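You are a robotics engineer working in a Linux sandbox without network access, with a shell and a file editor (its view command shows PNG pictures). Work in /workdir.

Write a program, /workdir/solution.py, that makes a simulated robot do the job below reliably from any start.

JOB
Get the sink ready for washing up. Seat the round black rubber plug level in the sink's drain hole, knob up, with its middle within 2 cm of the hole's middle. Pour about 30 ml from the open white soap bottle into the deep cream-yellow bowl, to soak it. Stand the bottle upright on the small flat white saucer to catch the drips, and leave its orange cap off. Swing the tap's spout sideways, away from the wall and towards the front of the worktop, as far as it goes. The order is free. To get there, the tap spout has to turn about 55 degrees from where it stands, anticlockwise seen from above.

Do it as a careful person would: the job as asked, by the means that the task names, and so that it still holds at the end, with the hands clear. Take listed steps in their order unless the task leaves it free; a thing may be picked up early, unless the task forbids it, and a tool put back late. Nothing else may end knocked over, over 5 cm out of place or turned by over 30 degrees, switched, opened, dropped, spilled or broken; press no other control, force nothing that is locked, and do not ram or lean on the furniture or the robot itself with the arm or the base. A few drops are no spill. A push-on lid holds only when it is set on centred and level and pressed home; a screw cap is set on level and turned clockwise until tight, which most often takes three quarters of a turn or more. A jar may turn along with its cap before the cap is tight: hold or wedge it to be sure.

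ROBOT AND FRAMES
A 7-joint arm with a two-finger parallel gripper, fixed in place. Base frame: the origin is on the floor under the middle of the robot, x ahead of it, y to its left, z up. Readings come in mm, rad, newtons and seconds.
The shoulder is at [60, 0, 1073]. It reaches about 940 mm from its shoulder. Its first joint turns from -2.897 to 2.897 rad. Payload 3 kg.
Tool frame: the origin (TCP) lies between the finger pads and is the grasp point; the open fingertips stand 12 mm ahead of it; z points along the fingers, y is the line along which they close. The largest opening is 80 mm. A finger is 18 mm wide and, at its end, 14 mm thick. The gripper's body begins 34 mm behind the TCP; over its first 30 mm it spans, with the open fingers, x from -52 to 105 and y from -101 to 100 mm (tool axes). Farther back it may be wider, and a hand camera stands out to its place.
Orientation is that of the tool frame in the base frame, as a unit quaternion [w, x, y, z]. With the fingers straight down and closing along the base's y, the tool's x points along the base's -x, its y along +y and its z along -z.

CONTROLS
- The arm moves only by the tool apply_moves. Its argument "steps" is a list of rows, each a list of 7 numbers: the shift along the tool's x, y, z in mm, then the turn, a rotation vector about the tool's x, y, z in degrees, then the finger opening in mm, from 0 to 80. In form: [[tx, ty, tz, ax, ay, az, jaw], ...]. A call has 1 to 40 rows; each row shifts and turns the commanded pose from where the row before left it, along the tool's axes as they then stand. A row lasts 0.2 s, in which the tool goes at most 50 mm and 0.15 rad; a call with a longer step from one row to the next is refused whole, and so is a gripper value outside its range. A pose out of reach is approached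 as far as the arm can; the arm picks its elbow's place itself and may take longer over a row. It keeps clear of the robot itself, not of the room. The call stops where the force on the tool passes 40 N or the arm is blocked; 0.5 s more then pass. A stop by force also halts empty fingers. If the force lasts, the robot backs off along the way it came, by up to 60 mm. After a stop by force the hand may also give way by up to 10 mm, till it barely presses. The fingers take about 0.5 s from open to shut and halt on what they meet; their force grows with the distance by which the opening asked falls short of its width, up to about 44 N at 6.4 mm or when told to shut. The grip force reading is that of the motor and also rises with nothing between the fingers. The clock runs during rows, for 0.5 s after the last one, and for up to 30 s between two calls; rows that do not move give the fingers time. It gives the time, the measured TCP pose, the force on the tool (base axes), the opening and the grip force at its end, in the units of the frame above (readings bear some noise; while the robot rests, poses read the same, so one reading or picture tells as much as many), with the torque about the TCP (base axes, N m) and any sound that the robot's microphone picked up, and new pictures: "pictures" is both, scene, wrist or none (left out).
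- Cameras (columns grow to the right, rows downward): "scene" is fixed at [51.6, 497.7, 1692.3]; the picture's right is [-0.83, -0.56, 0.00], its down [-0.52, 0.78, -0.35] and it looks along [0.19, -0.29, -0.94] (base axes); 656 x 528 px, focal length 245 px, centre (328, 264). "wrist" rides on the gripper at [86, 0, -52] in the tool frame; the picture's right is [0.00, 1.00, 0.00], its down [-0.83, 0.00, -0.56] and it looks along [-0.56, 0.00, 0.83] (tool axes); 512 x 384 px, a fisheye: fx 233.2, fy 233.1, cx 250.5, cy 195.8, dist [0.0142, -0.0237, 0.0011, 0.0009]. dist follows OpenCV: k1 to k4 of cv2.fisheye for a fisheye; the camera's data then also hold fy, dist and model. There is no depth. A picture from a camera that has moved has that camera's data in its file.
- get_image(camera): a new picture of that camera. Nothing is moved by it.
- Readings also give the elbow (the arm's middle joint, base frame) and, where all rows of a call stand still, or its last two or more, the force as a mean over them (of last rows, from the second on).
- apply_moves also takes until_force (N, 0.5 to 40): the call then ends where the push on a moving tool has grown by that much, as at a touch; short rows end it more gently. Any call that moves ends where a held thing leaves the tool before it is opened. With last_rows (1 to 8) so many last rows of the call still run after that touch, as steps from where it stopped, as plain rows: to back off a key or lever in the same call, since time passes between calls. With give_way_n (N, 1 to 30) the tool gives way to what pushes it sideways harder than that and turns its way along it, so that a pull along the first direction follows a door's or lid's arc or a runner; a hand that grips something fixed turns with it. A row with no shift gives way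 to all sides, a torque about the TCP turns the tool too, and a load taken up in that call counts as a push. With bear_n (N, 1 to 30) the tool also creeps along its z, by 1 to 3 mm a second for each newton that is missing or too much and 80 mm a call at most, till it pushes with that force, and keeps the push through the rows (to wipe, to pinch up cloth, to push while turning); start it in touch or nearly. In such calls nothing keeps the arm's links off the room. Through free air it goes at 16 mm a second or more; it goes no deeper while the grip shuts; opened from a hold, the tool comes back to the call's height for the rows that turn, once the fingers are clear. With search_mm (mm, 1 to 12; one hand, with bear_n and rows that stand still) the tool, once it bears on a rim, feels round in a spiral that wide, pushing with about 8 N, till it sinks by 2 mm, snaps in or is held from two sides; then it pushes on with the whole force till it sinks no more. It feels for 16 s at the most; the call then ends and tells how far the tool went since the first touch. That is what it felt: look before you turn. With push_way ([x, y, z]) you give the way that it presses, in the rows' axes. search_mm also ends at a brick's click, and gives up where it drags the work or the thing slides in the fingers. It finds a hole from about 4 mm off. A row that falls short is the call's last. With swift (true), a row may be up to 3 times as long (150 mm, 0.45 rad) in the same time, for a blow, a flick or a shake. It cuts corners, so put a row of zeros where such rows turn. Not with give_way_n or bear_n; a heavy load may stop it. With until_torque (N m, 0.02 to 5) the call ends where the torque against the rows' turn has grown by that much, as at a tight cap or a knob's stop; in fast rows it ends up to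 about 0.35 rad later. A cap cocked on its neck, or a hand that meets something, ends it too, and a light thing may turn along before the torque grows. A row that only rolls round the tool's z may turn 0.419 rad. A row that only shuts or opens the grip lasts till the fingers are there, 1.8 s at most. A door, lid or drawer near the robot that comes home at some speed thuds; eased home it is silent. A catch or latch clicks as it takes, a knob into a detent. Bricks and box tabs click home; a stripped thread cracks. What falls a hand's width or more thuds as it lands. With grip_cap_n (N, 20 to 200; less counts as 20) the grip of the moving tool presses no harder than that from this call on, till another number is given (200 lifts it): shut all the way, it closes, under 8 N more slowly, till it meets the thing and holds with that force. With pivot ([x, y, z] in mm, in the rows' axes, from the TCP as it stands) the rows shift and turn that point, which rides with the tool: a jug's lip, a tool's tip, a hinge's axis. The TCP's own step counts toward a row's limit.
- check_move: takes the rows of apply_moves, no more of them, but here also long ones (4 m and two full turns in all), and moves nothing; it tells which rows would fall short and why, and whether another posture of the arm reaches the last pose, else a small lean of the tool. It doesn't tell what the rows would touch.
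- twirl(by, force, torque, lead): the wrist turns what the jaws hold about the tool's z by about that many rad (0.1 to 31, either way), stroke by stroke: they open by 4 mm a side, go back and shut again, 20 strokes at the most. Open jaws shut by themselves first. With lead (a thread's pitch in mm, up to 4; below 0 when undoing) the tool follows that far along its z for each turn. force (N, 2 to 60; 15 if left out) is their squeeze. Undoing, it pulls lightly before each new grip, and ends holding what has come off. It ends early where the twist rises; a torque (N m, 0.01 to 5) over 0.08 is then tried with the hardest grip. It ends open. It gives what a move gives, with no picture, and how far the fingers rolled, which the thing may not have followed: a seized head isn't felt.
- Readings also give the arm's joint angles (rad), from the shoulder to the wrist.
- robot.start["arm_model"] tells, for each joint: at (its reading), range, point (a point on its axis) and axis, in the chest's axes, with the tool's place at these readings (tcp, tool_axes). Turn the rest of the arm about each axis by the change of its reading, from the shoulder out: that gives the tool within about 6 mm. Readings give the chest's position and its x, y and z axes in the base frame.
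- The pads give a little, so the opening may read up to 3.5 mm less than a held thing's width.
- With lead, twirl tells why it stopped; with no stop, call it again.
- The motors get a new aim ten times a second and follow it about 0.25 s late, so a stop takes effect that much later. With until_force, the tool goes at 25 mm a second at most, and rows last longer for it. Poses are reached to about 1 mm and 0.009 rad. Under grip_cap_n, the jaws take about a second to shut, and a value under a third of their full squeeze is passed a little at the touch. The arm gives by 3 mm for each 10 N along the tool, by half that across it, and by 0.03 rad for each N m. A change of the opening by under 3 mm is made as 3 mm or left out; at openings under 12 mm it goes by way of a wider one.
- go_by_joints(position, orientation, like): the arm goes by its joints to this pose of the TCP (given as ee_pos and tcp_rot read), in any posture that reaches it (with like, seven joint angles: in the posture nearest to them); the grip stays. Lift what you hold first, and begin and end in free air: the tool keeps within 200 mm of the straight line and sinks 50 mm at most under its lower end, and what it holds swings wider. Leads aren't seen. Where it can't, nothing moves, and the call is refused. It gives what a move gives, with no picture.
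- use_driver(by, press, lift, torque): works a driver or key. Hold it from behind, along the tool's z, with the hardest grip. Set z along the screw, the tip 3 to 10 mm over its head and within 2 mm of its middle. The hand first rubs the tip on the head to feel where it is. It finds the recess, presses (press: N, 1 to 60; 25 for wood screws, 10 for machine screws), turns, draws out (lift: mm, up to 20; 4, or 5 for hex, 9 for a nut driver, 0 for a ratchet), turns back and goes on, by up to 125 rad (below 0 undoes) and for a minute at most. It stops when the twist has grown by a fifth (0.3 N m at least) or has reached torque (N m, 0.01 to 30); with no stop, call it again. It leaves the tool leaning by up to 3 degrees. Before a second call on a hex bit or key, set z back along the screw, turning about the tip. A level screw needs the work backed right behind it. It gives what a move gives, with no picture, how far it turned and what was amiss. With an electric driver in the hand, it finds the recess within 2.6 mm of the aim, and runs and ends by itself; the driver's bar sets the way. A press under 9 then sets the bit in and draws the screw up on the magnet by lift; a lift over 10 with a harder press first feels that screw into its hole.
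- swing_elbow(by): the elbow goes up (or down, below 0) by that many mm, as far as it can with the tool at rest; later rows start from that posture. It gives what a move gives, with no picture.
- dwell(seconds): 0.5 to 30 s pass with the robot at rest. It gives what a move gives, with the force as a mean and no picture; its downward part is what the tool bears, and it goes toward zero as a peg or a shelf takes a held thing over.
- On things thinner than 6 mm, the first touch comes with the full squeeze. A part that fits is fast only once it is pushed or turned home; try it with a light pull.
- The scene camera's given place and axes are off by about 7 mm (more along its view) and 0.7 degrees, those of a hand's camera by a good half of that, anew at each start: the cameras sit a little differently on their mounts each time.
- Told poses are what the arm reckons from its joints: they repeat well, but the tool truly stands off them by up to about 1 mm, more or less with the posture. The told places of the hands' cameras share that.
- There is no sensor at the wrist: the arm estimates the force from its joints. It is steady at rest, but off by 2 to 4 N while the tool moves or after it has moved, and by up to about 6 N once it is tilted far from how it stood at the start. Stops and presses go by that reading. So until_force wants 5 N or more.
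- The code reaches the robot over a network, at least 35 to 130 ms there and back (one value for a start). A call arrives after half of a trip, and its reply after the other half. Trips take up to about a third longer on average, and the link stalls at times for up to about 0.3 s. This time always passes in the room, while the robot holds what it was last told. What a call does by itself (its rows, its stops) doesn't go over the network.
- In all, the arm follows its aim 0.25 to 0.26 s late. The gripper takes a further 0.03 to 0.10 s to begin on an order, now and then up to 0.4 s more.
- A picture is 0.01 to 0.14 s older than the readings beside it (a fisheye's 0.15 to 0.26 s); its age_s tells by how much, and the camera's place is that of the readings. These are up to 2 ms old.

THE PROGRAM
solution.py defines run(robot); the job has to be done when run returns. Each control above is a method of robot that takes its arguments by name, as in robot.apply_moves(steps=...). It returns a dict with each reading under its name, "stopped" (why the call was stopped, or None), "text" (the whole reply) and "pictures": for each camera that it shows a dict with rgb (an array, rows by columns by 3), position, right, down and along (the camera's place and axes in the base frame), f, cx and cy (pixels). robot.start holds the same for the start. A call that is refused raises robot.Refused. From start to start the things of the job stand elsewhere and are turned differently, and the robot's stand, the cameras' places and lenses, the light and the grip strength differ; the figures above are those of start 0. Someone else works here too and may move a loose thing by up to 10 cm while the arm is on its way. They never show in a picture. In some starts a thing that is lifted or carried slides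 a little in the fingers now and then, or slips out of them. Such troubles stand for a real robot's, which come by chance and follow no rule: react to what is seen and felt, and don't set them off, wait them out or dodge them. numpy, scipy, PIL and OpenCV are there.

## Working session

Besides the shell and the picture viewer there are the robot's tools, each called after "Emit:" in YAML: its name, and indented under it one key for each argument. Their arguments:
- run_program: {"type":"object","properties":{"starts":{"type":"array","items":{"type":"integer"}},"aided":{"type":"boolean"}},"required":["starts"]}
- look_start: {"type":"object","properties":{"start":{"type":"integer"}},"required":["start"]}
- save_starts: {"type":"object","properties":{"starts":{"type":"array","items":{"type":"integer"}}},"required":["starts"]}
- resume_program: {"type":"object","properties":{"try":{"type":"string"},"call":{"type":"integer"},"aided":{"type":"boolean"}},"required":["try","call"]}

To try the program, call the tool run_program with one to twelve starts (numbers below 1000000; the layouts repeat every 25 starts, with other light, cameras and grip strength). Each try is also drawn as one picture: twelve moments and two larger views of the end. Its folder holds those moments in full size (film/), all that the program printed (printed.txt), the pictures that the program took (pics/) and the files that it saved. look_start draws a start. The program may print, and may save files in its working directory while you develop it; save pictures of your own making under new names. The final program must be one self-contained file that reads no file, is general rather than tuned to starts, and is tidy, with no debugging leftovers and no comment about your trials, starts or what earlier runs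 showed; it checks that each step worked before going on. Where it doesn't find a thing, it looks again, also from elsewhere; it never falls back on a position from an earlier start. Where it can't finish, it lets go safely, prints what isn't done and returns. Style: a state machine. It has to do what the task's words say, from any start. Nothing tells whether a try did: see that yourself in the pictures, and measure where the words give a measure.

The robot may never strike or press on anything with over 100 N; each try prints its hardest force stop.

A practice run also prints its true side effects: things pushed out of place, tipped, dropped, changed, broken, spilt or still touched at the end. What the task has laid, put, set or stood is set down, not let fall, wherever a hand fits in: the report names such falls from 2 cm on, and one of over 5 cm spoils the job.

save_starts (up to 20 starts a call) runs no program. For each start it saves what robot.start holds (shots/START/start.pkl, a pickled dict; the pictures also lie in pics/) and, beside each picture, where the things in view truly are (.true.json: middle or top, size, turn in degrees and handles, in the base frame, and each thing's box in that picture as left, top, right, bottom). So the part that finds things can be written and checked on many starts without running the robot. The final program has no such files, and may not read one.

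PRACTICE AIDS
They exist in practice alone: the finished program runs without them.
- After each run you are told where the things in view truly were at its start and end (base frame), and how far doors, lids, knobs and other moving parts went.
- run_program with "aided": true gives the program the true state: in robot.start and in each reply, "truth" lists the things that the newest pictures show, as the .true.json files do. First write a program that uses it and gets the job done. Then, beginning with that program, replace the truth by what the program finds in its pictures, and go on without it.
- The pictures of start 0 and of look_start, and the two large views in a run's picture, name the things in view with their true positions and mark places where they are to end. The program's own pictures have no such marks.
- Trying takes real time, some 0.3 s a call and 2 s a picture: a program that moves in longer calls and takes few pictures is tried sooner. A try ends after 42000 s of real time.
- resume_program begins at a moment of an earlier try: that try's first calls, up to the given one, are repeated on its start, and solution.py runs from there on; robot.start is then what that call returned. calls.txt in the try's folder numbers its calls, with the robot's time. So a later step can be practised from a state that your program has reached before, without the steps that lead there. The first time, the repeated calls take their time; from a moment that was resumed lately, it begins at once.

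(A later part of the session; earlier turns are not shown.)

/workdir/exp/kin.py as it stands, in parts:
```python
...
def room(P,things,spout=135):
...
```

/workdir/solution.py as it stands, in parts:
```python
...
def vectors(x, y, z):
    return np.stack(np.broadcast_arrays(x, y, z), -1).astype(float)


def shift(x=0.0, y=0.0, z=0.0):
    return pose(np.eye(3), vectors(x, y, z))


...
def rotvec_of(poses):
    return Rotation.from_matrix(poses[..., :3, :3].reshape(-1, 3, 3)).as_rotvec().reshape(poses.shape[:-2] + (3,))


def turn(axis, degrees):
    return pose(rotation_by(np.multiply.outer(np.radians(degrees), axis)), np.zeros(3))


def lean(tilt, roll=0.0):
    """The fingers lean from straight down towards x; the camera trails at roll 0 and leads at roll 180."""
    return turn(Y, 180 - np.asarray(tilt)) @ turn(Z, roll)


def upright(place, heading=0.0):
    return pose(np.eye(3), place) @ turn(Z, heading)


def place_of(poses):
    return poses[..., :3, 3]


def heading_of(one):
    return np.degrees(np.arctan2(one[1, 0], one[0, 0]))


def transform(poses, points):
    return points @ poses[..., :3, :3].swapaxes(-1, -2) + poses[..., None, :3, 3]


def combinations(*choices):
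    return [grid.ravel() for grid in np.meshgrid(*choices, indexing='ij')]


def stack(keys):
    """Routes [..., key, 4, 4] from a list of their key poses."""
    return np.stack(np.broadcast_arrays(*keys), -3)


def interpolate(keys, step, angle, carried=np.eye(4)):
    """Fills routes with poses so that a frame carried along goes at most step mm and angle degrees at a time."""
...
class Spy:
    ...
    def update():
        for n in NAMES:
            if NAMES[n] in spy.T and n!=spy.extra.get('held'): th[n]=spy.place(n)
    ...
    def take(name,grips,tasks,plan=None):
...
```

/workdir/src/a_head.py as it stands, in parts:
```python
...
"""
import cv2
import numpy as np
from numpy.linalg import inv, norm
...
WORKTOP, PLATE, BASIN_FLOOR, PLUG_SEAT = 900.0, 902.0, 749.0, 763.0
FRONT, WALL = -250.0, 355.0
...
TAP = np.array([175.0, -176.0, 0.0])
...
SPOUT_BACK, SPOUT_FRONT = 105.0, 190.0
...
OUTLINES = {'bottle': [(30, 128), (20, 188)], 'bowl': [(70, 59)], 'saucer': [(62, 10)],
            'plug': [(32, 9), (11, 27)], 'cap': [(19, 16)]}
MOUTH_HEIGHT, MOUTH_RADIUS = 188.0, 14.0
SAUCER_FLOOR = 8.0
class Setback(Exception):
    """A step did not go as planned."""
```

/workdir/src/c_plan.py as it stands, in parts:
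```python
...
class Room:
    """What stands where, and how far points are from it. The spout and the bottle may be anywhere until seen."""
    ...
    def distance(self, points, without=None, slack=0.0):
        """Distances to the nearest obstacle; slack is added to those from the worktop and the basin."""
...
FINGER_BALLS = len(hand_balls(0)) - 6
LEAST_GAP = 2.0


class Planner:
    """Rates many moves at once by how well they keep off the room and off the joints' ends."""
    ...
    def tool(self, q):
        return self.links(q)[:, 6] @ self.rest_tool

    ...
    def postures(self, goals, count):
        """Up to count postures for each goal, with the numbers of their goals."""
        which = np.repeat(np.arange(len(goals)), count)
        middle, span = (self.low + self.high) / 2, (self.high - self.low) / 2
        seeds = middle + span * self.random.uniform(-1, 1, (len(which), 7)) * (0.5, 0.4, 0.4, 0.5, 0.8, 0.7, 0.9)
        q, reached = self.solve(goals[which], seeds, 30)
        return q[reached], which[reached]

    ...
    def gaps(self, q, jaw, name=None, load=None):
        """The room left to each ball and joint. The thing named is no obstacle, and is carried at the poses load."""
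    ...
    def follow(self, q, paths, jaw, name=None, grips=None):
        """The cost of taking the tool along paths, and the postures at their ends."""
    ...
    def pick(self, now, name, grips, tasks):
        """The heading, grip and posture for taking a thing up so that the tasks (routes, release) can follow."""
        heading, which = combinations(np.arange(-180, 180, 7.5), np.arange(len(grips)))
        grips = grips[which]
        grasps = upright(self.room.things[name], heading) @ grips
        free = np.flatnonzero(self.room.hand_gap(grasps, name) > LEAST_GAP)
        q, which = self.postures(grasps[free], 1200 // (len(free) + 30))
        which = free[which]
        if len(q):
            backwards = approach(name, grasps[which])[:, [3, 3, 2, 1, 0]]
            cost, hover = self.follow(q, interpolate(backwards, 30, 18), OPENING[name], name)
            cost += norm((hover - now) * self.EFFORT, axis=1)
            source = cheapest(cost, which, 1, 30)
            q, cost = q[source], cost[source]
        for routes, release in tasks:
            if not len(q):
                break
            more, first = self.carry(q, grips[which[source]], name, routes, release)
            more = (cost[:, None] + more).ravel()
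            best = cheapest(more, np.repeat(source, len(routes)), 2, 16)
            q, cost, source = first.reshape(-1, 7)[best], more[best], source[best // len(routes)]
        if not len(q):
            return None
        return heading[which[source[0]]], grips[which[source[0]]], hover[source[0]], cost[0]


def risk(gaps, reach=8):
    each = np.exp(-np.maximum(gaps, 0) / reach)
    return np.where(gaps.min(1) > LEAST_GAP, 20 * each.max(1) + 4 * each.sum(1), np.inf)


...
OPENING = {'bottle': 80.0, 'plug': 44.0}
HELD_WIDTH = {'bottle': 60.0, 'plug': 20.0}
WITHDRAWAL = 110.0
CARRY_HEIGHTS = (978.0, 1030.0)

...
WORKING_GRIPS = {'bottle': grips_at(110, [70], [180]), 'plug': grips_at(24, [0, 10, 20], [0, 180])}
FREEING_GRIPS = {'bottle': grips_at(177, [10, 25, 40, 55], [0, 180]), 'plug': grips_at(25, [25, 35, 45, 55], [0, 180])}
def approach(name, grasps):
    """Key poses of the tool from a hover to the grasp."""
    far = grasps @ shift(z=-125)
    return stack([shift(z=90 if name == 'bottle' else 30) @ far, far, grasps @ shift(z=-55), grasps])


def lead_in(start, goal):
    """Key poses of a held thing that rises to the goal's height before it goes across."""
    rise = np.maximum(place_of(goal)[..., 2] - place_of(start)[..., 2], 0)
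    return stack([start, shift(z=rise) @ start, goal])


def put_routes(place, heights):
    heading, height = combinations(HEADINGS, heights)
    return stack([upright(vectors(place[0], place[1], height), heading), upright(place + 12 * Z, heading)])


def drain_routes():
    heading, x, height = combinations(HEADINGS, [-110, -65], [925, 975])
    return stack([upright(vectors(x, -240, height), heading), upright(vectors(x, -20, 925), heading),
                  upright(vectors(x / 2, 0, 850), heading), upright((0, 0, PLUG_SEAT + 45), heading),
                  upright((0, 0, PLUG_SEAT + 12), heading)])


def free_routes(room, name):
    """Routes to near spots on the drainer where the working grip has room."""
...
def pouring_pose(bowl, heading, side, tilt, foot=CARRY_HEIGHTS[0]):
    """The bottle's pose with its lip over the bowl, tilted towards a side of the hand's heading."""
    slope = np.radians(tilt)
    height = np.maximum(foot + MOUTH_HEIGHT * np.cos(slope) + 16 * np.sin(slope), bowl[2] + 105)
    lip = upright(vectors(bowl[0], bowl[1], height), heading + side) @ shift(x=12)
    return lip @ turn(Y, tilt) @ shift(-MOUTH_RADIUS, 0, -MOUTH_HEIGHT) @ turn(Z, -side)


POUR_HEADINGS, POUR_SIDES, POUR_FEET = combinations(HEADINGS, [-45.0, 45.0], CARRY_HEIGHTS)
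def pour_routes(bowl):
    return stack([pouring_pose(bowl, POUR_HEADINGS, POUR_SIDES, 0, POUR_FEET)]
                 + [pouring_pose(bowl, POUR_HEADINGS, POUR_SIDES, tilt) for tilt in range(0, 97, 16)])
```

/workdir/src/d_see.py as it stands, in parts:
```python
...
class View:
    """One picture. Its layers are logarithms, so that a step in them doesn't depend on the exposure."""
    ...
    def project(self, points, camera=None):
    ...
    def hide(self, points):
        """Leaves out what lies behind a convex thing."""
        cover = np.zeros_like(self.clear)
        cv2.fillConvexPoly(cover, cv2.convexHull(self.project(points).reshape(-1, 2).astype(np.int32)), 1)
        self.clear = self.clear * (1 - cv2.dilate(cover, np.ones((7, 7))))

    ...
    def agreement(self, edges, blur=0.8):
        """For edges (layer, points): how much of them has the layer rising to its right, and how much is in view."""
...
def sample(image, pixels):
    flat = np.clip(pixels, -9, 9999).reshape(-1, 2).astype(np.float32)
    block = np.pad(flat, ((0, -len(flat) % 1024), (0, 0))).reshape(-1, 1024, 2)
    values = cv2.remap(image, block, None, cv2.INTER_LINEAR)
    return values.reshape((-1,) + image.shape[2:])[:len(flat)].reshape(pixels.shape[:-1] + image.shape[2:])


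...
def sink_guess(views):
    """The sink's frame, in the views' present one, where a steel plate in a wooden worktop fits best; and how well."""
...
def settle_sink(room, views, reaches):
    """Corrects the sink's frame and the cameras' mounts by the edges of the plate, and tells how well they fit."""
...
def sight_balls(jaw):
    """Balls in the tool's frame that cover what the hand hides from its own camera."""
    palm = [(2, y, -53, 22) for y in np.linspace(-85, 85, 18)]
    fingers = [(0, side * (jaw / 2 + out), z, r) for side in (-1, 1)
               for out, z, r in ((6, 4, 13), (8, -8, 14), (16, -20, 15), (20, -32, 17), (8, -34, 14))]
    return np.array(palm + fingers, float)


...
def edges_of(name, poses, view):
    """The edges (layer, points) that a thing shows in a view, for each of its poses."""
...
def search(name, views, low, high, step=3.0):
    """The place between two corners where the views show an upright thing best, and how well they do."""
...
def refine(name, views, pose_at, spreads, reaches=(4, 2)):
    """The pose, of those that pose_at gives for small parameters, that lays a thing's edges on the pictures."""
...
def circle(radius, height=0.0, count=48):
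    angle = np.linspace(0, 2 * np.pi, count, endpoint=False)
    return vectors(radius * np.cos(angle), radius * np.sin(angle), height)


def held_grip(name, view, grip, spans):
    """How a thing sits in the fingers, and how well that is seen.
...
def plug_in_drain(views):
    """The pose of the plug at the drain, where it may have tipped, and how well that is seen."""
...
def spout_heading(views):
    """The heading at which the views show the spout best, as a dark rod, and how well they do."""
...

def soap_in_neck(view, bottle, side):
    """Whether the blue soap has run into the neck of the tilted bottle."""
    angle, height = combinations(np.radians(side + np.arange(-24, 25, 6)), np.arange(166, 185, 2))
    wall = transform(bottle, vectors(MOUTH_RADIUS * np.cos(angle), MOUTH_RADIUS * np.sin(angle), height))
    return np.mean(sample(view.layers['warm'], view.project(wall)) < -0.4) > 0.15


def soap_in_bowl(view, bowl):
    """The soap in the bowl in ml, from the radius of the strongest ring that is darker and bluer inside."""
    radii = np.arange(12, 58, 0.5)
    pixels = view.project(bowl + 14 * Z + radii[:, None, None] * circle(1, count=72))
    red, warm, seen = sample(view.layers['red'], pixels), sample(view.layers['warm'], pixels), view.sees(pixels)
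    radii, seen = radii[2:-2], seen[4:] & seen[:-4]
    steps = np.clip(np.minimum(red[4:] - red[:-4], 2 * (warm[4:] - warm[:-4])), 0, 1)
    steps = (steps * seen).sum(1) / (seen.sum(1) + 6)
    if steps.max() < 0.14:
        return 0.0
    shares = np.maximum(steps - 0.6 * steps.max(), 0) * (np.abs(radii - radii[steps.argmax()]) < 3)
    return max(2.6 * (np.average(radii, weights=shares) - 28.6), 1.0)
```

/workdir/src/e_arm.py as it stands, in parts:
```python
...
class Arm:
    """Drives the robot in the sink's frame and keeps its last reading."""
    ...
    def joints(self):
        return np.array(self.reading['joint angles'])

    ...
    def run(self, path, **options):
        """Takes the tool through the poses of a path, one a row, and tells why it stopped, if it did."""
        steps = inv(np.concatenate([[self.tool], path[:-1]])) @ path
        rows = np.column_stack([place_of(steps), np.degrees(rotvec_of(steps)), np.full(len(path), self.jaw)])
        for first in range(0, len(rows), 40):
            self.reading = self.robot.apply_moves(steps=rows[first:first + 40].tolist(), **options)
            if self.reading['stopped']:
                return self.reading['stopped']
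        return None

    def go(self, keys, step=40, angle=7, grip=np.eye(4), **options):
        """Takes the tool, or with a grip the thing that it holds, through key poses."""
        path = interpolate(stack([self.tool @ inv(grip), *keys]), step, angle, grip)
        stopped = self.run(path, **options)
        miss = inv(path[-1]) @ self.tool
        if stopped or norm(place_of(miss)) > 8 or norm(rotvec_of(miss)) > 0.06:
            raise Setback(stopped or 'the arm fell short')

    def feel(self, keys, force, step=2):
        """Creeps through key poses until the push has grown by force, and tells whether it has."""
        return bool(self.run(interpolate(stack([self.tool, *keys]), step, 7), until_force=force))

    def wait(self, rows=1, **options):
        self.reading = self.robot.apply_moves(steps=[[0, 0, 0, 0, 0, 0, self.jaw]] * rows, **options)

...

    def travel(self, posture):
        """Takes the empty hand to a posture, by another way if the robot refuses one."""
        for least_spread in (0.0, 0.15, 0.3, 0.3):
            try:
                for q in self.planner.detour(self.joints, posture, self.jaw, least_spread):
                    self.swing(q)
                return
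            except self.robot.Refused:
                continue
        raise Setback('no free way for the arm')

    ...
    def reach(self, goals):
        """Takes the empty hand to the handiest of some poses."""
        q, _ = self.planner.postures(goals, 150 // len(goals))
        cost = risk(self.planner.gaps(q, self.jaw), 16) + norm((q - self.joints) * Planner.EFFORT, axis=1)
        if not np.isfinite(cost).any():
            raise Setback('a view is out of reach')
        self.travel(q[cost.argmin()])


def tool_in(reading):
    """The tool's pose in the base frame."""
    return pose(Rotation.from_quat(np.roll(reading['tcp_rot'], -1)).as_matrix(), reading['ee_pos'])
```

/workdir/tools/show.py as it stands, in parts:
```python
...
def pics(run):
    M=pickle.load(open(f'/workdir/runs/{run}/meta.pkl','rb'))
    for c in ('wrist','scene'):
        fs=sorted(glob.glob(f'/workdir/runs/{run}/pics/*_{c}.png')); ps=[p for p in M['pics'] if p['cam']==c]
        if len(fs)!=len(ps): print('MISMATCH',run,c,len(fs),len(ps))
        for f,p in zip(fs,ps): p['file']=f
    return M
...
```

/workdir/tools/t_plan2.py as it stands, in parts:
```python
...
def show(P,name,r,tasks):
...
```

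```bash
cd /workdir; python - <<'E'
s=open('src/d_see.py').read()
a=s.index("def soap_in_neck"); b=s.index("def soap_in_bowl")
s=s[:a]+'''def neck_warmth(view, bottle, side):
    """How warm in colour the low side of the tilted bottle's neck is; it drops as the blue soap runs in."""
    angle, height = combinations(np.radians(side + np.arange(-24, 25, 6)), np.arange(166, 185, 2))
    wall = transform(bottle, vectors(MOUTH_RADIUS * np.cos(angle), MOUTH_RADIUS * np.sin(angle), height))
    return np.percentile(sample(view.layers['warm'], view.project(wall)), 15)


'''+s[b:]
open('src/d_see.py','w').write(s)

s=open('src/e_arm.py').read()
a=s.index("    def wait("); b=s.index("    def travel")
s=s[:a]+'''    def rest(self, seconds):
        self.reading = self.robot.dwell(seconds=seconds)

    def grip(self, jaw):
        if jaw != self.jaw:
            self.jaw = float(jaw)
            self.run(stack([self.tool] * 2))

    def look(self, camera='wrist', after=0.5):
        self.rest(after)
        return self.view(self.robot.get_image(camera=camera)['pictures'][camera])

    def view(self, picture):
        """The view that a picture gives with the arm where it is now."""
        if picture.get('model') == 'fisheye':
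            balls = sight_balls(self.width)
            centres, radii = transform(self.tool, balls[:, :3]), balls[:, 3]
        else:
            centres, radii = self.planner.balls(self.joints[None], self.width)
            centres, radii = centres[0], radii + 12
        return View(picture, self.room, tool_in(self.reading), (centres, radii))

'''+s[b:]
s=s.replace('''        """Takes the empty hand to the handiest of some poses."""
        q, _ = self.planner.postures(goals, 150 // len(goals))
        cost = risk(self.planner.gaps(q, self.jaw), 16) + norm((q - self.joints) * Planner.EFFORT, axis=1)
        if not np.isfinite(cost).any():
            raise Setback('a view is out of reach')
        self.travel(q[cost.argmin()])
''','''        """Takes the empty hand to the handiest of some poses, best first, and tells whether one was in reach."""
        q, which = self.planner.postures(goals, 25)
        if not len(q):
            return False
        cost = risk(self.planner.gaps(q, self.jaw), 16) + norm((q - self.joints) * Planner.EFFORT, axis=1) + 0.2 * which
        if not np.isfinite(cost).any():
            return False
        self.travel(q[cost.argmin()])
        return True

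    def withdraw(self):
        """Opens the hand and takes it out of where it is, the freest way."""
        back, rise = combinations([0, 55, WITHDRAWAL], [0, 90])
        ends = self.tool @ shift(z=-back)
        routes = stack([self.tool, ends, shift(z=rise) @ ends])
        cost, _ = self.planner.follow(np.tile(self.joints, (len(routes), 1)), interpolate(routes, 30, 18), self.jaw)
        self.run(interpolate(routes[(np.minimum(cost, 999) - 0.1 * (back + rise)).argmin()], 20, 7), until_force=15)
''')
open('src/e_arm.py','w').write(s)

s=open('src/c_plan.py').read()
s+='''

def spout_routes(heading):
    """Routes of the tool that comes down astride the spout, swings it to the front and rises; and their grips."""
    grips = shift(x=150, z=1104) @ turn(Z, 180) @ lean(*combinations([0, 15, 30], [0, 180]))
    arc = upright(TAP, np.linspace(heading, SPOUT_FRONT + 2, 7))
    return np.concatenate([[shift(z=80) @ arc[0]], arc, [shift(z=80) @ arc[-1]]]) @ grips[:, None], grips


def lookouts(swerve):
    """For each of three views over the basin, the worktop and the drainer: tool poses that give it, best first."""
    more, slant, aside = combinations([0, 60, 120], [0, 12], [0, -25, 25])
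    return [upright(vectors(-170 - more / 2, -150 - more, 1230), swerve + aside) @ lean(slant),
            upright(vectors(-170 - more / 2, -650 + more, 1200), aside - swerve) @ lean(slant),
            upright(vectors(-30 - more, -400, 1230), 90 + 4 * swerve + aside) @ lean(25 + slant, 180)]
'''
open('src/c_plan.py','w').write(s)
E
cat > src/f_job.py <<'E'
# ---------------------------------------------------------------------------------------------- the job

SOAP = 30.0
GOALS = {'soap': 'pouring the soap into the bowl', 'bottle': 'standing the bottle on the saucer',
         'plug': 'seating the plug', 'spout': 'swinging the spout to the front'}
NEEDS = {'soap': {'bottle', 'bowl'}, 'bottle': {'bottle', 'saucer'}, 'plug': {'plug'}, 'spout': set()}
ATTEMPTS = 5

# Where each thing is sought, as pairs of corners, and the likeness from which it counts as found.
COUNTER = ((FRONT, -1050), (320, -170))
GROUNDS = {'bottle': [(*COUNTER, PLATE)], 'bowl': [(*COUNTER, PLATE)], 'saucer': [(*COUNTER, WORKTOP)],
           'plug': [(*COUNTER, PLATE), ((-130, -140), (140, 140), BASIN_FLOOR)],
           'cap': [((-180, -570), (210, -200), PLATE)]}
FOUND = {'bottle': 0.36, 'bowl': 0.5, 'saucer': 0.5, 'plug': 0.58, 'cap': 0.45}

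# How far a thing may sit from its grip: ahead, aside and up, and turned between the pads.
STANDING = [(-7, 7), (-5, 5), (-7, 7), (0, 0)]
CARRIED = {'bottle': [(0, 0), (-0.75, 0.75), (-27, 3), (-18, 18)], 'plug': [(-6, 6), (-3, 1), (-6, 3), (0, 0)]}
BOTTLE_HULL = np.vstack([circle(17, MOUTH_HEIGHT), circle(19, 171), circle(30, 125), circle(30)])


class Job:
    """The state machine. Each state returns the next one, or raises a Setback, which leads to recover."""

    def __init__(self, robot):
        self.robot = robot
        self.room = Room(robot.start['pictures']['scene']['position'])
        self.arm = Arm(robot, self.room)
        self.planner, self.things = self.arm.planner, self.room.things
        self.views = [self.arm.view(picture) for picture in robot.start['pictures'].values()]
        self.sink_known = self.surveyed = False
        self.poured = self.seated = self.swung = False
        self.goal = None
        self.setbacks = dict.fromkeys([None, *GOALS], 0)
        self.freed = set()
        self.name = self.plan = self.freeing = None  # The thing to take, how, and whether just to move it clear.
        self.grip = self.first_grip = self.first_width = None  # How the held thing sits, and how it sat at first.

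    def run(self):
        state = self.find_sink
        for _ in range(200):
            try:
                state = state()
            except (Setback, self.robot.Refused) as setback:
                print(f'{state.__name__}: {setback}')
                self.setbacks[self.goal] += 1
                state = self.recover if self.setbacks[self.goal] <= 2 * ATTEMPTS else None
            if state is None:
                break
        self.let_go()
        for goal in self.undone():
            print('Not done:', GOALS[goal])
        if not self.undone():
            print('All done.')

    def undone(self):
        stood = NEEDS['bottle'] <= set(self.things) and norm((self.things['bottle'] - self.things['saucer'])[:2]) < 11
        done = {'soap': self.poured, 'bottle': stood, 'plug': self.seated, 'spout': self.swung}
        return [goal for goal in GOALS if not done[goal]]

    # ------------------------------------------------------------------------------------------ states

    def find_sink(self):
        """Finds the sink roughly, and rolls the hand for other views until it does."""
        self.room.frame = np.eye(4)
        self.room.mounts = {camera: np.eye(4) for camera in self.room.mounts}
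        roll = -np.sign(self.arm.joints[6]) * 0.9 * np.eye(7)[6]
        for _ in range(4):
            frame, fit = sink_guess(self.views)
            if fit > 0.4:
                self.room.frame = frame
                settle_sink(self.room, self.views, (16, 8, 4))
                return self.survey
            self.arm.go(self.planner.tool((self.arm.joints + roll)[None]))
            self.views += [self.arm.look(), self.arm.look('scene')]
        print('The sink is not to be seen.')
        return None

    def survey(self):
        """Looks over the sink from above and places everything, with more views from elsewhere while a thing is missing."""
        self.goal, views = None, []
        self.arm.grip(80)
        for swerve in (0, 35, -35):
            for poses in lookouts(swerve):
                if self.arm.reach(poses):
                    views.append(self.arm.look())
            views.append(self.arm.look('scene'))
            if not self.sink_known:
                self.views += views
                if settle_sink(self.room, self.views, (12, 6, 3, 2, 2)) < 0.6:
                    raise Setback("the sink's edges don't fit the pictures")
                self.sink_known = True
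            self.place_things(views)
            if self.room.spout is not None and set().union(*NEEDS.values()) <= set(self.things):
                break
        self.surveyed = True
        return self.choose

    def choose(self):
        """Picks the next goal. The job ends when a fresh survey leaves none that can be reached."""
        for self.goal in self.undone():
            if self.setbacks[self.goal] < ATTEMPTS and NEEDS[self.goal] <= set(self.things):
                self.surveyed = False
                self.name = 'bottle' if self.goal == 'soap' else self.goal
                return self.swing_spout if self.goal == 'spout' else self.plan_grasp
        return None if self.surveyed else self.survey

    def plan_grasp(self):
        """Plans the grasp for the goal, or one that first moves the thing to where it is easier to take."""
        name = self.name
        if name == 'plug':
            tasks = [(drain_routes(), True)]
        else:
            tasks = [(pour_routes(self.things['bowl']), False)] if self.goal == 'soap' else []
            tasks += [(self.saucer_routes(), True)] if 'saucer' in self.things else []
        self.plan, self.freeing = self.planner.pick(self.arm.joints, name, WORKING_GRIPS[name], tasks), False
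        cost = self.plan.cost if self.plan else np.inf
        if cost > (999 if name in self.freed else 20):
            plan = self.planner.pick(self.arm.joints, name, FREEING_GRIPS[name], [(free_routes(self.room, name), True)])
            if plan and plan.cost + 8 < cost:
                self.plan, self.freeing = plan, True
        if not self.plan:
            raise Setback(f'no grasp of the {name} is in reach')
        return self.close_in

    def close_in(self):
        """Brings the open hand round the thing in stages, and starts over if the thing has been moved."""
        name, planned, trail = self.name, self.things[self.name], []
        self.arm.grip(OPENING[name])
        self.arm.travel(self.plan.hover)
        for stage in range(1, APPROACH_KEYS):
            trail.append(self.arm.tool)
            if not self.refind(name, [self.arm.look()]) or norm(self.things[name] - planned) > 12:
                self.arm.go(trail[::-1])
                if not self.refind(name, [self.arm.look(), self.arm.look('scene')], 130):
                    raise Setback(f'the {name} is no longer where it was')
                print(f'The {name} has been moved.')
                return self.plan_grasp
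            grasp = upright(self.things[name], self.plan.heading) @ self.plan.grip
            self.arm.go([approach(name, grasp)[stage]], 20, until_force=15 if stage == APPROACH_KEYS - 1 else None)
        return self.grasp

    def grasp(self):
        """Shuts the fingers, checks what they hold and lifts it off."""
        name, grip = self.name, self.plan.grip
        if name == 'bottle' and held_grip(name, self.arm.look(), grip, STANDING)[1] < 0.25:
            raise Setback("the bottle isn't between the fingers")
        self.arm.grip(0)
        self.arm.rest(0.5)
        width = 2 * MOUTH_RADIUS + 3 if name == 'bottle' and self.freeing else HELD_WIDTH[name] - 1
        if abs(self.arm.width - width) > 4.5:
            raise Setback(f'the fingers have shut to {self.arm.width:.0f} mm, which is not on the {name}')
        if name == 'bottle':
            grip = held_grip(name, self.arm.look(), grip, STANDING)[0]
        self.grip, self.first_grip, self.first_width = grip, grip, self.arm.width
        self.arm.go([shift(z=14) @ self.arm.tool], 7)
        self.check_grip()
        if self.freeing:
            return self.move_clear
        return {'soap': self.pour, 'bottle': self.stand_bottle, 'plug': self.seat_plug}[self.goal]

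    def move_clear(self):
        """Puts the held thing down on a free spot of the drainer."""
        self.freed.add(self.name)
        route = self.start_route(free_routes(self.room, self.name))[1]
        place = place_of(route[-1]) - SET_DOWN * Z
        self.lower(route[-1])
        self.things[self.name] = place
        if not self.refind(self.name, self.release()):
            raise Setback(f"the {self.name} isn't where it was put")
        return self.choose

    def pour(self):
        """Tilts the bottle over the bowl until the soap is at its neck, then tips it out in small doses."""
        routes = pour_routes(self.things['bowl'])
        number = self.start_route(routes, release=False)[0]
        pouring = Pouring(self, POUR_HEADINGS[number], POUR_SIDES[number])
        try:
            self.poured = pouring.prime() and pouring.dose()
        finally:
            pouring.right()
        if self.poured:
            self.goal = 'bottle'
            return self.stand_bottle if 'saucer' in self.things else self.move_clear
        if not self.refind('bowl', pouring.views + [self.arm.look('scene')], 130):
            raise Setback('the bowl is no longer where it was')
        print('The bowl has been moved.')
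        return self.pour

    def stand_bottle(self):
        """Sets the bottle down in the middle of the saucer."""
        route = self.start_route(self.saucer_routes())[1]
        if self.saucer_gone():
            return self.follow_saucer
        height = self.lower(route[-1]) - self.things['saucer'][2]
        if self.saucer_gone() or (abs(height - SAUCER_FLOOR) > 5 and self.setbacks['bottle'] < 2):
            self.carry([route[0]])
            return self.follow_saucer
        self.things['bottle'] = self.things['saucer'] + SAUCER_FLOOR * Z
        views = self.release()
        if not self.refind('bottle', views):
            raise Setback("the bottle isn't standing where it was put")
        for view in views:
            view.hide(self.things['bottle'] + BOTTLE_HULL)
        if not self.refind('saucer', views, 130) or 'bottle' in self.undone():
            raise Setback("the bottle isn't in the middle of the saucer")
        return self.choose

    def follow_saucer(self):
        """Takes the bottle aside to see where the saucer is now."""
        self.setbacks['bottle'] += 1
        if self.setbacks['bottle'] >= ATTEMPTS:
            raise Setback("the bottle doesn't come to stand on the saucer")
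        print("The saucer isn't under the bottle.")
        here = self.arm.tool @ inv(self.grip)
        routes = stack([here @ shift(*combinations([-80, 0], [-220, 220]), 30)] * 2)
        self.start_route(routes, release=False)
        if not self.refind('saucer', [self.look_past(), self.look_past('scene')], 130):
            raise Setback('the saucer is no longer where it was')
        return self.stand_bottle

    def seat_plug(self):
        """Takes the plug down to the drain, which it sights on the way, and seats it."""
        routes = drain_routes()
        route, views = self.start_route(routes[:, 2:] if self.things['plug'][2] < 800 else routes)[1], []
        for key in route[1:-1]:
            self.carry([key])
            views.append(self.check_grip())
        views[-1].hide(transform(self.arm.tool @ inv(self.grip), np.vstack([circle(33), circle(33, 6)])))
        drain, fit = search('drain', views[-2:], (-8, -8, BASIN_FLOOR), (8, 8, BASIN_FLOOR), 1)
        if fit < 0.35:
            raise Setback("the drain isn't to be seen")
        if abs(self.lower(shift(*drain[:2]) @ route[-1]) - PLUG_SEAT) > 6:
            raise Setback("the plug doesn't come down on the drain")
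        self.things['plug'] = vectors(*drain[:2], PLUG_SEAT)
        views = self.release()[-1:]
        self.arm.go([shift(z=60) @ route[-4 if len(route) > 3 else 0] @ self.first_grip])
        if not self.check_seat(views + [self.arm.look()]) or not self.seated:
            raise Setback("the plug doesn't sit level in the drain")
        return self.choose

    def swing_spout(self):
        """Takes the spout between loose fingers and leads it round until it meets its stop."""
        if self.room.spout is None:
            raise Setback("the spout isn't to be seen")
        routes, grips = spout_routes(self.room.spout)
        q, which = self.planner.postures(routes[:, 0], 30)
        cost = self.planner.follow(q, interpolate(routes[which], 30, 15), 70, 'spout')[0]
        cost += norm((q - self.arm.joints) * Planner.EFFORT, axis=1)
        if not np.isfinite(cost).any():
            raise Setback('the spout is out of reach')
        grip = grips[which[cost.argmin()]]
        self.arm.grip(70)
        self.arm.travel(q[cost.argmin()])
        self.arm.go([upright(TAP, self.room.spout) @ grip], 20, until_force=15)
        self.arm.grip(0)
        self.arm.rest(0.5)
        if not 16 < self.arm.width < 28:
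            raise Setback(f'the fingers have shut to {self.arm.width:.0f} mm, which is not on the spout')
        self.arm.grip(self.arm.width + 7)
        for force in (12, 22, 32):
            stopped = self.arm.feel(upright(TAP, np.linspace(self.room.spout, SPOUT_FRONT + 12, 20)[1:]) @ grip, force, 4)
            self.room.spout = heading_of(self.arm.tool @ inv(grip)) % 360
            self.swung = stopped and self.room.spout > SPOUT_FRONT - 1.5
            if self.swung:
                break
        self.arm.grip(70)
        self.arm.go([shift(z=80) @ self.arm.tool], 25)
        if not self.swung:
            raise Setback("the spout hasn't come to its stop")
        return self.choose

    def recover(self):
        """Gets the hand empty and clear after a setback, and has everything looked for anew."""
        if not self.sink_known:
            return self.find_sink if self.setbacks[None] < ATTEMPTS else None
        self.arm.rest(1.0)
        if self.holding() and self.setbacks[self.goal] <= ATTEMPTS + 1 and not self.over_free_ground():
            return self.move_clear
        self.let_go()
        self.arm.withdraw()
        return self.survey if self.setbacks[None] < ATTEMPTS else None

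    # ------------------------------------------------------------------------------------------ looking

    def place_things(self, views):
        """Places the spout and the loose things by some views, and forgets those that they don't show."""
        heading, fit = spout_heading(views)
        if fit > 0.3:
            self.room.spout, self.swung = heading, self.swung and heading > SPOUT_FRONT - 7
        for name, grounds in GROUNDS.items():
            if name == 'plug' and self.check_seat(views):
                continue
            place, fit = max((search(name, views, (*low, height), (*high, height)) for low, high, height in grounds),
                             key=lambda found: found[1])
            self.things.pop(name, None)
            if fit > FOUND[name]:
                self.things[name] = place
        if {'bottle', 'saucer'} <= set(self.things) and norm(self.things['bottle'] - self.things['saucer']) < 40:
            self.things['bottle'][2] = WORKTOP + SAUCER_FLOOR
            self.refind('bottle', views)

    def refind(self, name, views, reach=24):
        """Corrects a thing's place by some views, and tells whether they show it within reach of the last one."""
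        span = vectors(reach, reach, 0)
        model = 'seated plug' if name == 'plug' and abs(self.things[name][2] - PLUG_SEAT) < 6 else name
        place, fit = search(model, views, self.things[name] - span, self.things[name] + span, 2)
        if fit > FOUND[name]:
            self.things[name] = place
        return fit > FOUND[name]

    def check_seat(self, views):
        """Notes whether the plug is seated, and tells whether it is at the drain at all."""
        plug, fit = plug_in_drain(views)
        self.seated = fit > 0.45 and norm(place_of(plug)[:2]) < 10 and plug[2, 2] > np.cos(np.radians(7))
        if fit > 0.45:
            self.things['plug'] = place_of(plug @ shift(z=24)) - 24 * Z
        return fit > 0.45

    def look_past(self, camera='wrist', after=0.5):
        """A view without the part that the held bottle hides."""
        view = self.arm.look(camera, after)
        view.hide(transform(self.arm.tool @ inv(self.grip), BOTTLE_HULL))
        return view

    def saucer_gone(self):
        """Whether the scene camera has the saucer's place in view and doesn't see it there."""
        view, place = self.look_past('scene'), self.things['saucer']
        if view.agreement(edges_of('saucer', upright(place), view))[1] < 0.4:
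            return False
        seen, fit = search('saucer', [view], place - (24, 24, 0), place + (24, 24, 0), 2)
        return fit < 0.35 or norm(seen - place) > 16

    # ------------------------------------------------------------------------------------------ handling

    def holding(self):
        return self.grip is not None and self.arm.width > 10

    def check_grip(self):
        """Corrects the grip by a look at the held thing, and returns that view."""
        view = self.arm.look()
        if self.arm.width < self.first_width - 4:
            raise Setback(f'the {self.name} has slipped')
        if self.name == 'bottle' or self.arm.tool[2, 3] > self.things['plug'][2] + 45:
            grip, fit = held_grip(self.name, view, self.first_grip, CARRIED[self.name])
            if fit > (0.3 if self.name == 'bottle' else 0.65):
                self.grip = grip
        return view

    def saucer_routes(self):
        return put_routes(self.things['saucer'] + SAUCER_FLOOR * Z, CARRY_HEIGHTS[:1])

    def carry(self, keys):
        self.arm.go(keys, 30, 6, self.grip)

    def start_route(self, routes, release=True):
        """Carries the held thing to the start of the best route, and returns that route's number and keys."""
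        cost = self.planner.carry(self.arm.joints[None], self.grip[None], self.name, routes, release)[0][0]
        if not np.isfinite(cost).any():
            raise Setback(f'no free way for the {self.name}')
        route = routes[cost.argmin()]
        for key in lead_in(self.arm.tool @ inv(self.grip), route[0])[1:]:
            self.carry([key])
            self.check_grip()
        return cost.argmin(), route

    def lower(self, over):
        """Lowers the held thing by way of a pose until it is borne, and returns the height of its foot."""
        self.arm.go([over], 20, 6, self.grip)
        self.check_grip()
        self.carry([over])
        if not self.arm.feel([shift(z=-SET_DOWN - 18) @ self.arm.tool], 7):
            raise Setback(f'nothing bears the {self.name}')
        return (self.arm.tool @ inv(self.grip))[2, 3]

    def release(self):
        """Opens the hand, draws it back and returns the views on the way."""
        self.arm.grip(OPENING[self.name])
        self.grip, views = None, []
        for _ in range(2):
            self.arm.go([self.arm.tool @ shift(z=-WITHDRAWAL / 2)], 20)
            views.append(self.arm.look())
        return views

    def over_free_ground(self):
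        """Whether the held thing can be set down straight below."""
        x, y, _ = place_of(self.arm.tool @ inv(self.grip))
        beside = self.room.distance(vectors(x, y, PLATE + 8), self.name, np.inf) > OUTLINES[self.name][0][0] + 3
        return beside and x > FRONT + 45 and y < -215 and self.arm.tool[2, 3] < PLATE + 240

    def let_go(self):
        """Sets down what the hand still holds, and opens it."""
        if self.holding():
            self.arm.feel([shift(z=-230) @ self.arm.tool], 7, 4)
        self.arm.grip(OPENING.get(self.name, 70))
        self.grip = None


class Pouring:
    """Works the held bottle over the bowl, with the lip over the bowl's middle at every tilt."""

    def __init__(self, job, heading, side):
        self.job, self.arm, self.heading, self.side = job, job.arm, heading, side
        self.bowl = job.things['bowl']
        self.tilt, self.soap, self.views = 0.0, 0.0, []

    def pose(self, tilt):
        return pouring_pose(self.bowl, self.heading, self.side, tilt)

    def tip(self, tilt):
        keys = self.pose(np.linspace(self.tilt, tilt, 2 + int(abs(tilt - self.tilt) / 8))[1:])
        self.tilt = tilt
        self.arm.go(keys, 25, 4, self.job.grip)

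    def watch(self, after):
        """Looks into the bowl and notes the soap in it. Returns the view, or None if the bowl isn't under the lip."""
        view = self.job.look_past(after=after)
        if self.arm.width < 40:
            raise Setback('the bottle has slipped')
        near = upright(search('bowl', [view], self.bowl - (12, 12, 0), self.bowl + (12, 12, 0), 1.5)[0])
        bowl = refine('bowl', [view], lambda values: near @ shift(*values), [4, 4, 6])
        fit, seen = view.agreement(edges_of('bowl', bowl, view), 1.5)
        if seen > 0.1 and fit < 0.45 * seen:
            return None
        self.soap = soap_in_bowl(view, place_of(bowl) if seen > 0.1 else self.bowl)
        return view

    def prime(self):
        """Tilts until the soap runs into the neck. Tells whether the bowl has stayed in its place."""
        dry = None
        for tilt in [50, *np.arange(62, 71, 4), *np.arange(72, 100, 1.5)]:
            self.tip(tilt)
            view = self.watch(0.8)
            if not view:
                return False
            warmth = neck_warmth(view, self.arm.tool @ inv(self.job.grip), self.side)
            if dry is None:
                dry, before = warmth, self.soap
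            elif warmth < dry - 0.25 or self.soap > before + 3:
                return True
        raise Setback('no soap comes')

    def dose(self):
        """Dips the bottle briefly, a little deeper while little comes, until the bowl holds enough."""
        depth, deepest = self.tilt, self.tilt + 14
        while self.soap < SOAP - 2.5:
            if depth > deepest:
                raise Setback('too little soap comes')
            before, self.tilt = self.soap, depth - 3
            stopped = self.arm.run(self.pose(np.array([depth] * 5 + [self.tilt])) @ self.job.grip)
            if stopped:
                raise Setback(stopped)
            if not self.watch(1.0):
                return False
            depth += 0.8 if not self.soap else 0.4 if self.soap < before + 3.5 else 0
        print(f'Poured about {self.soap:.0f} ml.')
        return True

    def right(self):
        """Stands the bottle up again, with pauses for the lip to drain, and keeps the views of the bowl on the way."""
        for tilt in (self.tilt - 7, 62, 45):
            if 0 < tilt < self.tilt:
                self.tip(tilt)
                self.views.append(self.job.look_past(after=1.5))
        self.tip(0)


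def run(robot):
    Job(robot).run()
E
python - <<'E'
s=open('/workdir/src/c_plan.py').read()
s=s.replace("""        return heading[which[source[0]]], grips[which[source[0]]], hover[source[0]], cost[0]
""","""        return Grasp(heading[which[source[0]]], grips[which[source[0]]], hover[source[0]], cost[0])
""")
s=s.replace("""LEAST_GAP = 2.0
""","""LEAST_GAP = 2.0
Grasp = namedtuple('Grasp', 'heading grip hover cost')
""")
s=s.replace("approach(name, grasps[which])[:, [3, 3, 2, 1, 0]]","approach(name, grasps[which])[:, [-1, -1, 1, 0]]")
s=s.replace("""far, grasps @ shift(z=-55), grasps])""","""far, grasps @ shift(z=-85),
                  grasps @ shift(z=-55), grasps])""")
s=s.replace("WITHDRAWAL = 110.0\n","APPROACH_KEYS = 5\nWITHDRAWAL = 110.0\nSET_DOWN = 12.0  # The last stretch down is felt.\n")
s=s.replace("upright(place + 12 * Z, heading)","upright(place + SET_DOWN * Z, heading)").replace("PLUG_SEAT + 12)","PLUG_SEAT + SET_DOWN)")
open('/workdir/src/c_plan.py','w').write(s)
s=open('/workdir/src/a_head.py').read()
s=s.replace("import cv2\n","from collections import namedtuple\n\nimport cv2\n")
open('/workdir/src/a_head.py','w').write(s)
s=open('/workdir/src/e_arm.py').read()
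s=s.replace("        for first in range(0, len(rows), 40):","        options = {option: value for option, value in options.items() if value}\n        for first in range(0, len(rows), 40):")
open('/workdir/src/e_arm.py','w').write(s)
E
cat > exp/dev.py <<'E'

# ======== development wrapper
import pickle, traceback, time as _time
NAMES={'bottle':'dish soap bottle','bowl':'yellow cereal bowl','saucer':'saucer','plug':'sink plug','cap':'lid'}
np.set_printoptions(precision=1,suppress=True,linewidth=220)
LOG=open('log.txt','w',buffering=1); _print=print
def log(*a): _print(*a,file=LOG)
def print(*a): log('PRINT',*a); _print(*[str(x)[:110] for x in a])
class Spy:
    def __init__(s,robot):
        s.robot=robot; s.start=robot.start; s.Refused=robot.Refused; s.T={}; s.pics=[]; s.tag='start'; s.job=None; s.n=0; s.calls=0; s.true=None; s.note(robot.start,'start')
    def K(s): return s.job.room.frame if s.job else np.eye(4)
    def note(s,r,what):
        for x in r.get('truth') or []: s.T[x['name']]=x
        if s.true is None and 'kitchen sink bowl' in s.T:
            k=s.T['kitchen sink bowl']; s.true=upright([*k['top'][:2],0],k['yaw']+180)
        if 'ee_pos' in r: s.last=r
        r0=s.last; t=inv(s.K())@tool_in(r0)
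        if what[:5] not in('dwell',) or r.get('stopped'): log(s.calls,s.tag,what,'t',r0['time'],'p',place_of(t),'z',(t[:3,2]*100).round().astype(int),'F',s.K()[:3,:3].T@r0['force'],'w',r0['grip_width'],r0['gripper_force'],('q %s'%np.degrees(r0['joint angles']).round().astype(int)) if what[:5]=='go_by' else '','pic%d'%s.n if r.get('pictures') else '','STOP '+r['stopped'] if r.get('stopped') else '')
        for c,p in (r.get('pictures') or {}).items():
            d={k:v for k,v in p.items() if k!='rgb'}; d.update(cam=c,n=s.n,tag=s.tag,tool=tool_in(r0),q=r0['joint angles'],width=r0['grip_width'],time=r0['time'],T=dict(s.T),seen=[x['name'] for x in r.get('truth') or []])
            if s.job: d.update(grip=s.job.grip,name=s.job.name,things={k:v.copy() for k,v in s.job.things.items()})
            s.pics.append(d)
        if r.get('pictures'): s.n+=1
    def __getattr__(s,name):
        def call(**kw):
            try: r=getattr(s.robot,name)(**kw)
            except s.Refused as e: log('REFUSED',name,e); raise
            s.calls+=1; s.note(r,name[:5]+str(len(kw.get('steps',[])))); return r
        return call
    def place(s,name):
        if NAMES.get(name) not in s.T: return None
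        x=s.T[NAMES[name]]; return transform(inv(s.K()),np.array([[*x['centre'][:2],x['foot_top_z'][0]]]))[0]
SPY=None
def wrap_state(name):
    f=getattr(Job,name)
    def g(self):
        SPY.tag=name; log('STATE',name,self.goal,{k:v.round().tolist() for k,v in self.things.items()},self.room.spout); t=_time.process_time()
        try: return f(self)
        finally:
            log('CPU',name,round(_time.process_time()-t,1))
            if name=='plan_grasp' and self.plan: log('PLAN',self.name,self.freeing,self.plan.heading,round(self.plan.cost,1),self.plan.grip[:3,2])
            if name in('survey','find_sink') and SPY.true is not None: e=inv(SPY.true)@self.room.frame; log('FRAME err',place_of(e),round(heading_of(e),2),place_of(self.room.mounts['wrist']))
    g.__name__=name; setattr(Job,name,g)
for _n in 'find_sink survey choose plan_grasp close_in grasp move_clear pour stand_bottle follow_saucer seat_plug swing_spout recover'.split(): wrap_state(_n)
def wrap_fn(name,fmt):
    f=globals()[name]
    def g(*a,**k):
        r=f(*a,**k); log('  ',name,*fmt(r,*a)); return r
    globals()[name]=g
wrap_fn('search',lambda r,name,views,*a:(name,len(views),r[0],'%.2f'%r[1],'true',SPY.place(name.split()[-1])))
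wrap_fn('held_grip',lambda r,name,view,grip,spans:(name,place_of(grip@inv(r[0])),'piv %.1f'%np.degrees(rotvec_of(grip@inv(r[0]))[1]),'%.2f'%r[1]))
wrap_fn('plug_in_drain',lambda r,v:(place_of(r[0]),'tilt %.1f'%np.degrees(np.arccos(min(1,r[0][2,2]))),'%.2f'%r[1],'true',SPY.place('plug'),SPY.T.get('sink plug',{}).get('tilt')))
wrap_fn('spout_heading',lambda r,v:(r[0],'%.2f'%r[1]))
wrap_fn('soap_in_bowl',lambda r,v,b:('%.1f'%r,b))
wrap_fn('neck_warmth',lambda r,v,b,s:('%.2f'%r,'tilt %.1f'%np.degrees(np.arccos(b[2,2]))))
wrap_fn('settle_sink',lambda r,*a:('%.2f'%r,))
wrap_fn('sink_guess',lambda r,*a:('%.2f'%r[1],))
_lower=Job.lower
def lower(self,over):
    h=_lower(self,over); log('TOUCH',self.name,round(h,1),'true',SPY.place(self.name)); after_lower(self); return h
Job.lower=lower
def after_lower(job): pass
def before(job): pass
def after(job): pass
def run(robot):
    global SPY
    SPY=Spy(robot); job=None
    try:
        job=SPY.job=Job(SPY); before(job); job.run(); after(job)
    except Exception: log(traceback.format_exc()); _print(traceback.format_exc()[-400:])
    pickle.dump(dict(pics=SPY.pics,frame=job.room.frame,mounts=job.room.mounts,start={k:v for k,v in robot.start.items() if k!='pictures'}),open('meta.pkl','wb'))
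E
cat > exp/x_press.py <<'E'
def after_lower(job):
    if job.name=='plug' and job.arm.tool[2,3]<850:
        z0=job.arm.tool[2,3]; job.arm.feel([shift(z=-26)@job.arm.tool],29,1); F=job.arm.reading['force']; job.arm.look(); _print('press',F,round(job.arm.tool[2,3]-z0,1),SPY.place('plug'))
        job.arm.go([shift(z=z0-job.arm.tool[2,3])@job.arm.tool],3)
E
cat > tools/b.sh <<'E'
#!/bin/sh
cd /workdir; python - "$@" <<'P'
import sys
parts=[open('src/%s.py'%f).read().strip('\n') for f in ('a_head','b_geom','c_plan','d_see','e_arm','f_job')]+[open(f).read().strip('\n') for f in sys.argv[1:]]
open('solution.py','w').write('\n\n\n'.join(parts)+'\n')
P
python -m py_compile solution.py
E
chmod +x tools/b.sh; tools/b.sh exp/dev.py exp/x_press.py; wc -l solution.py
```

```text
1410 solution.py
```

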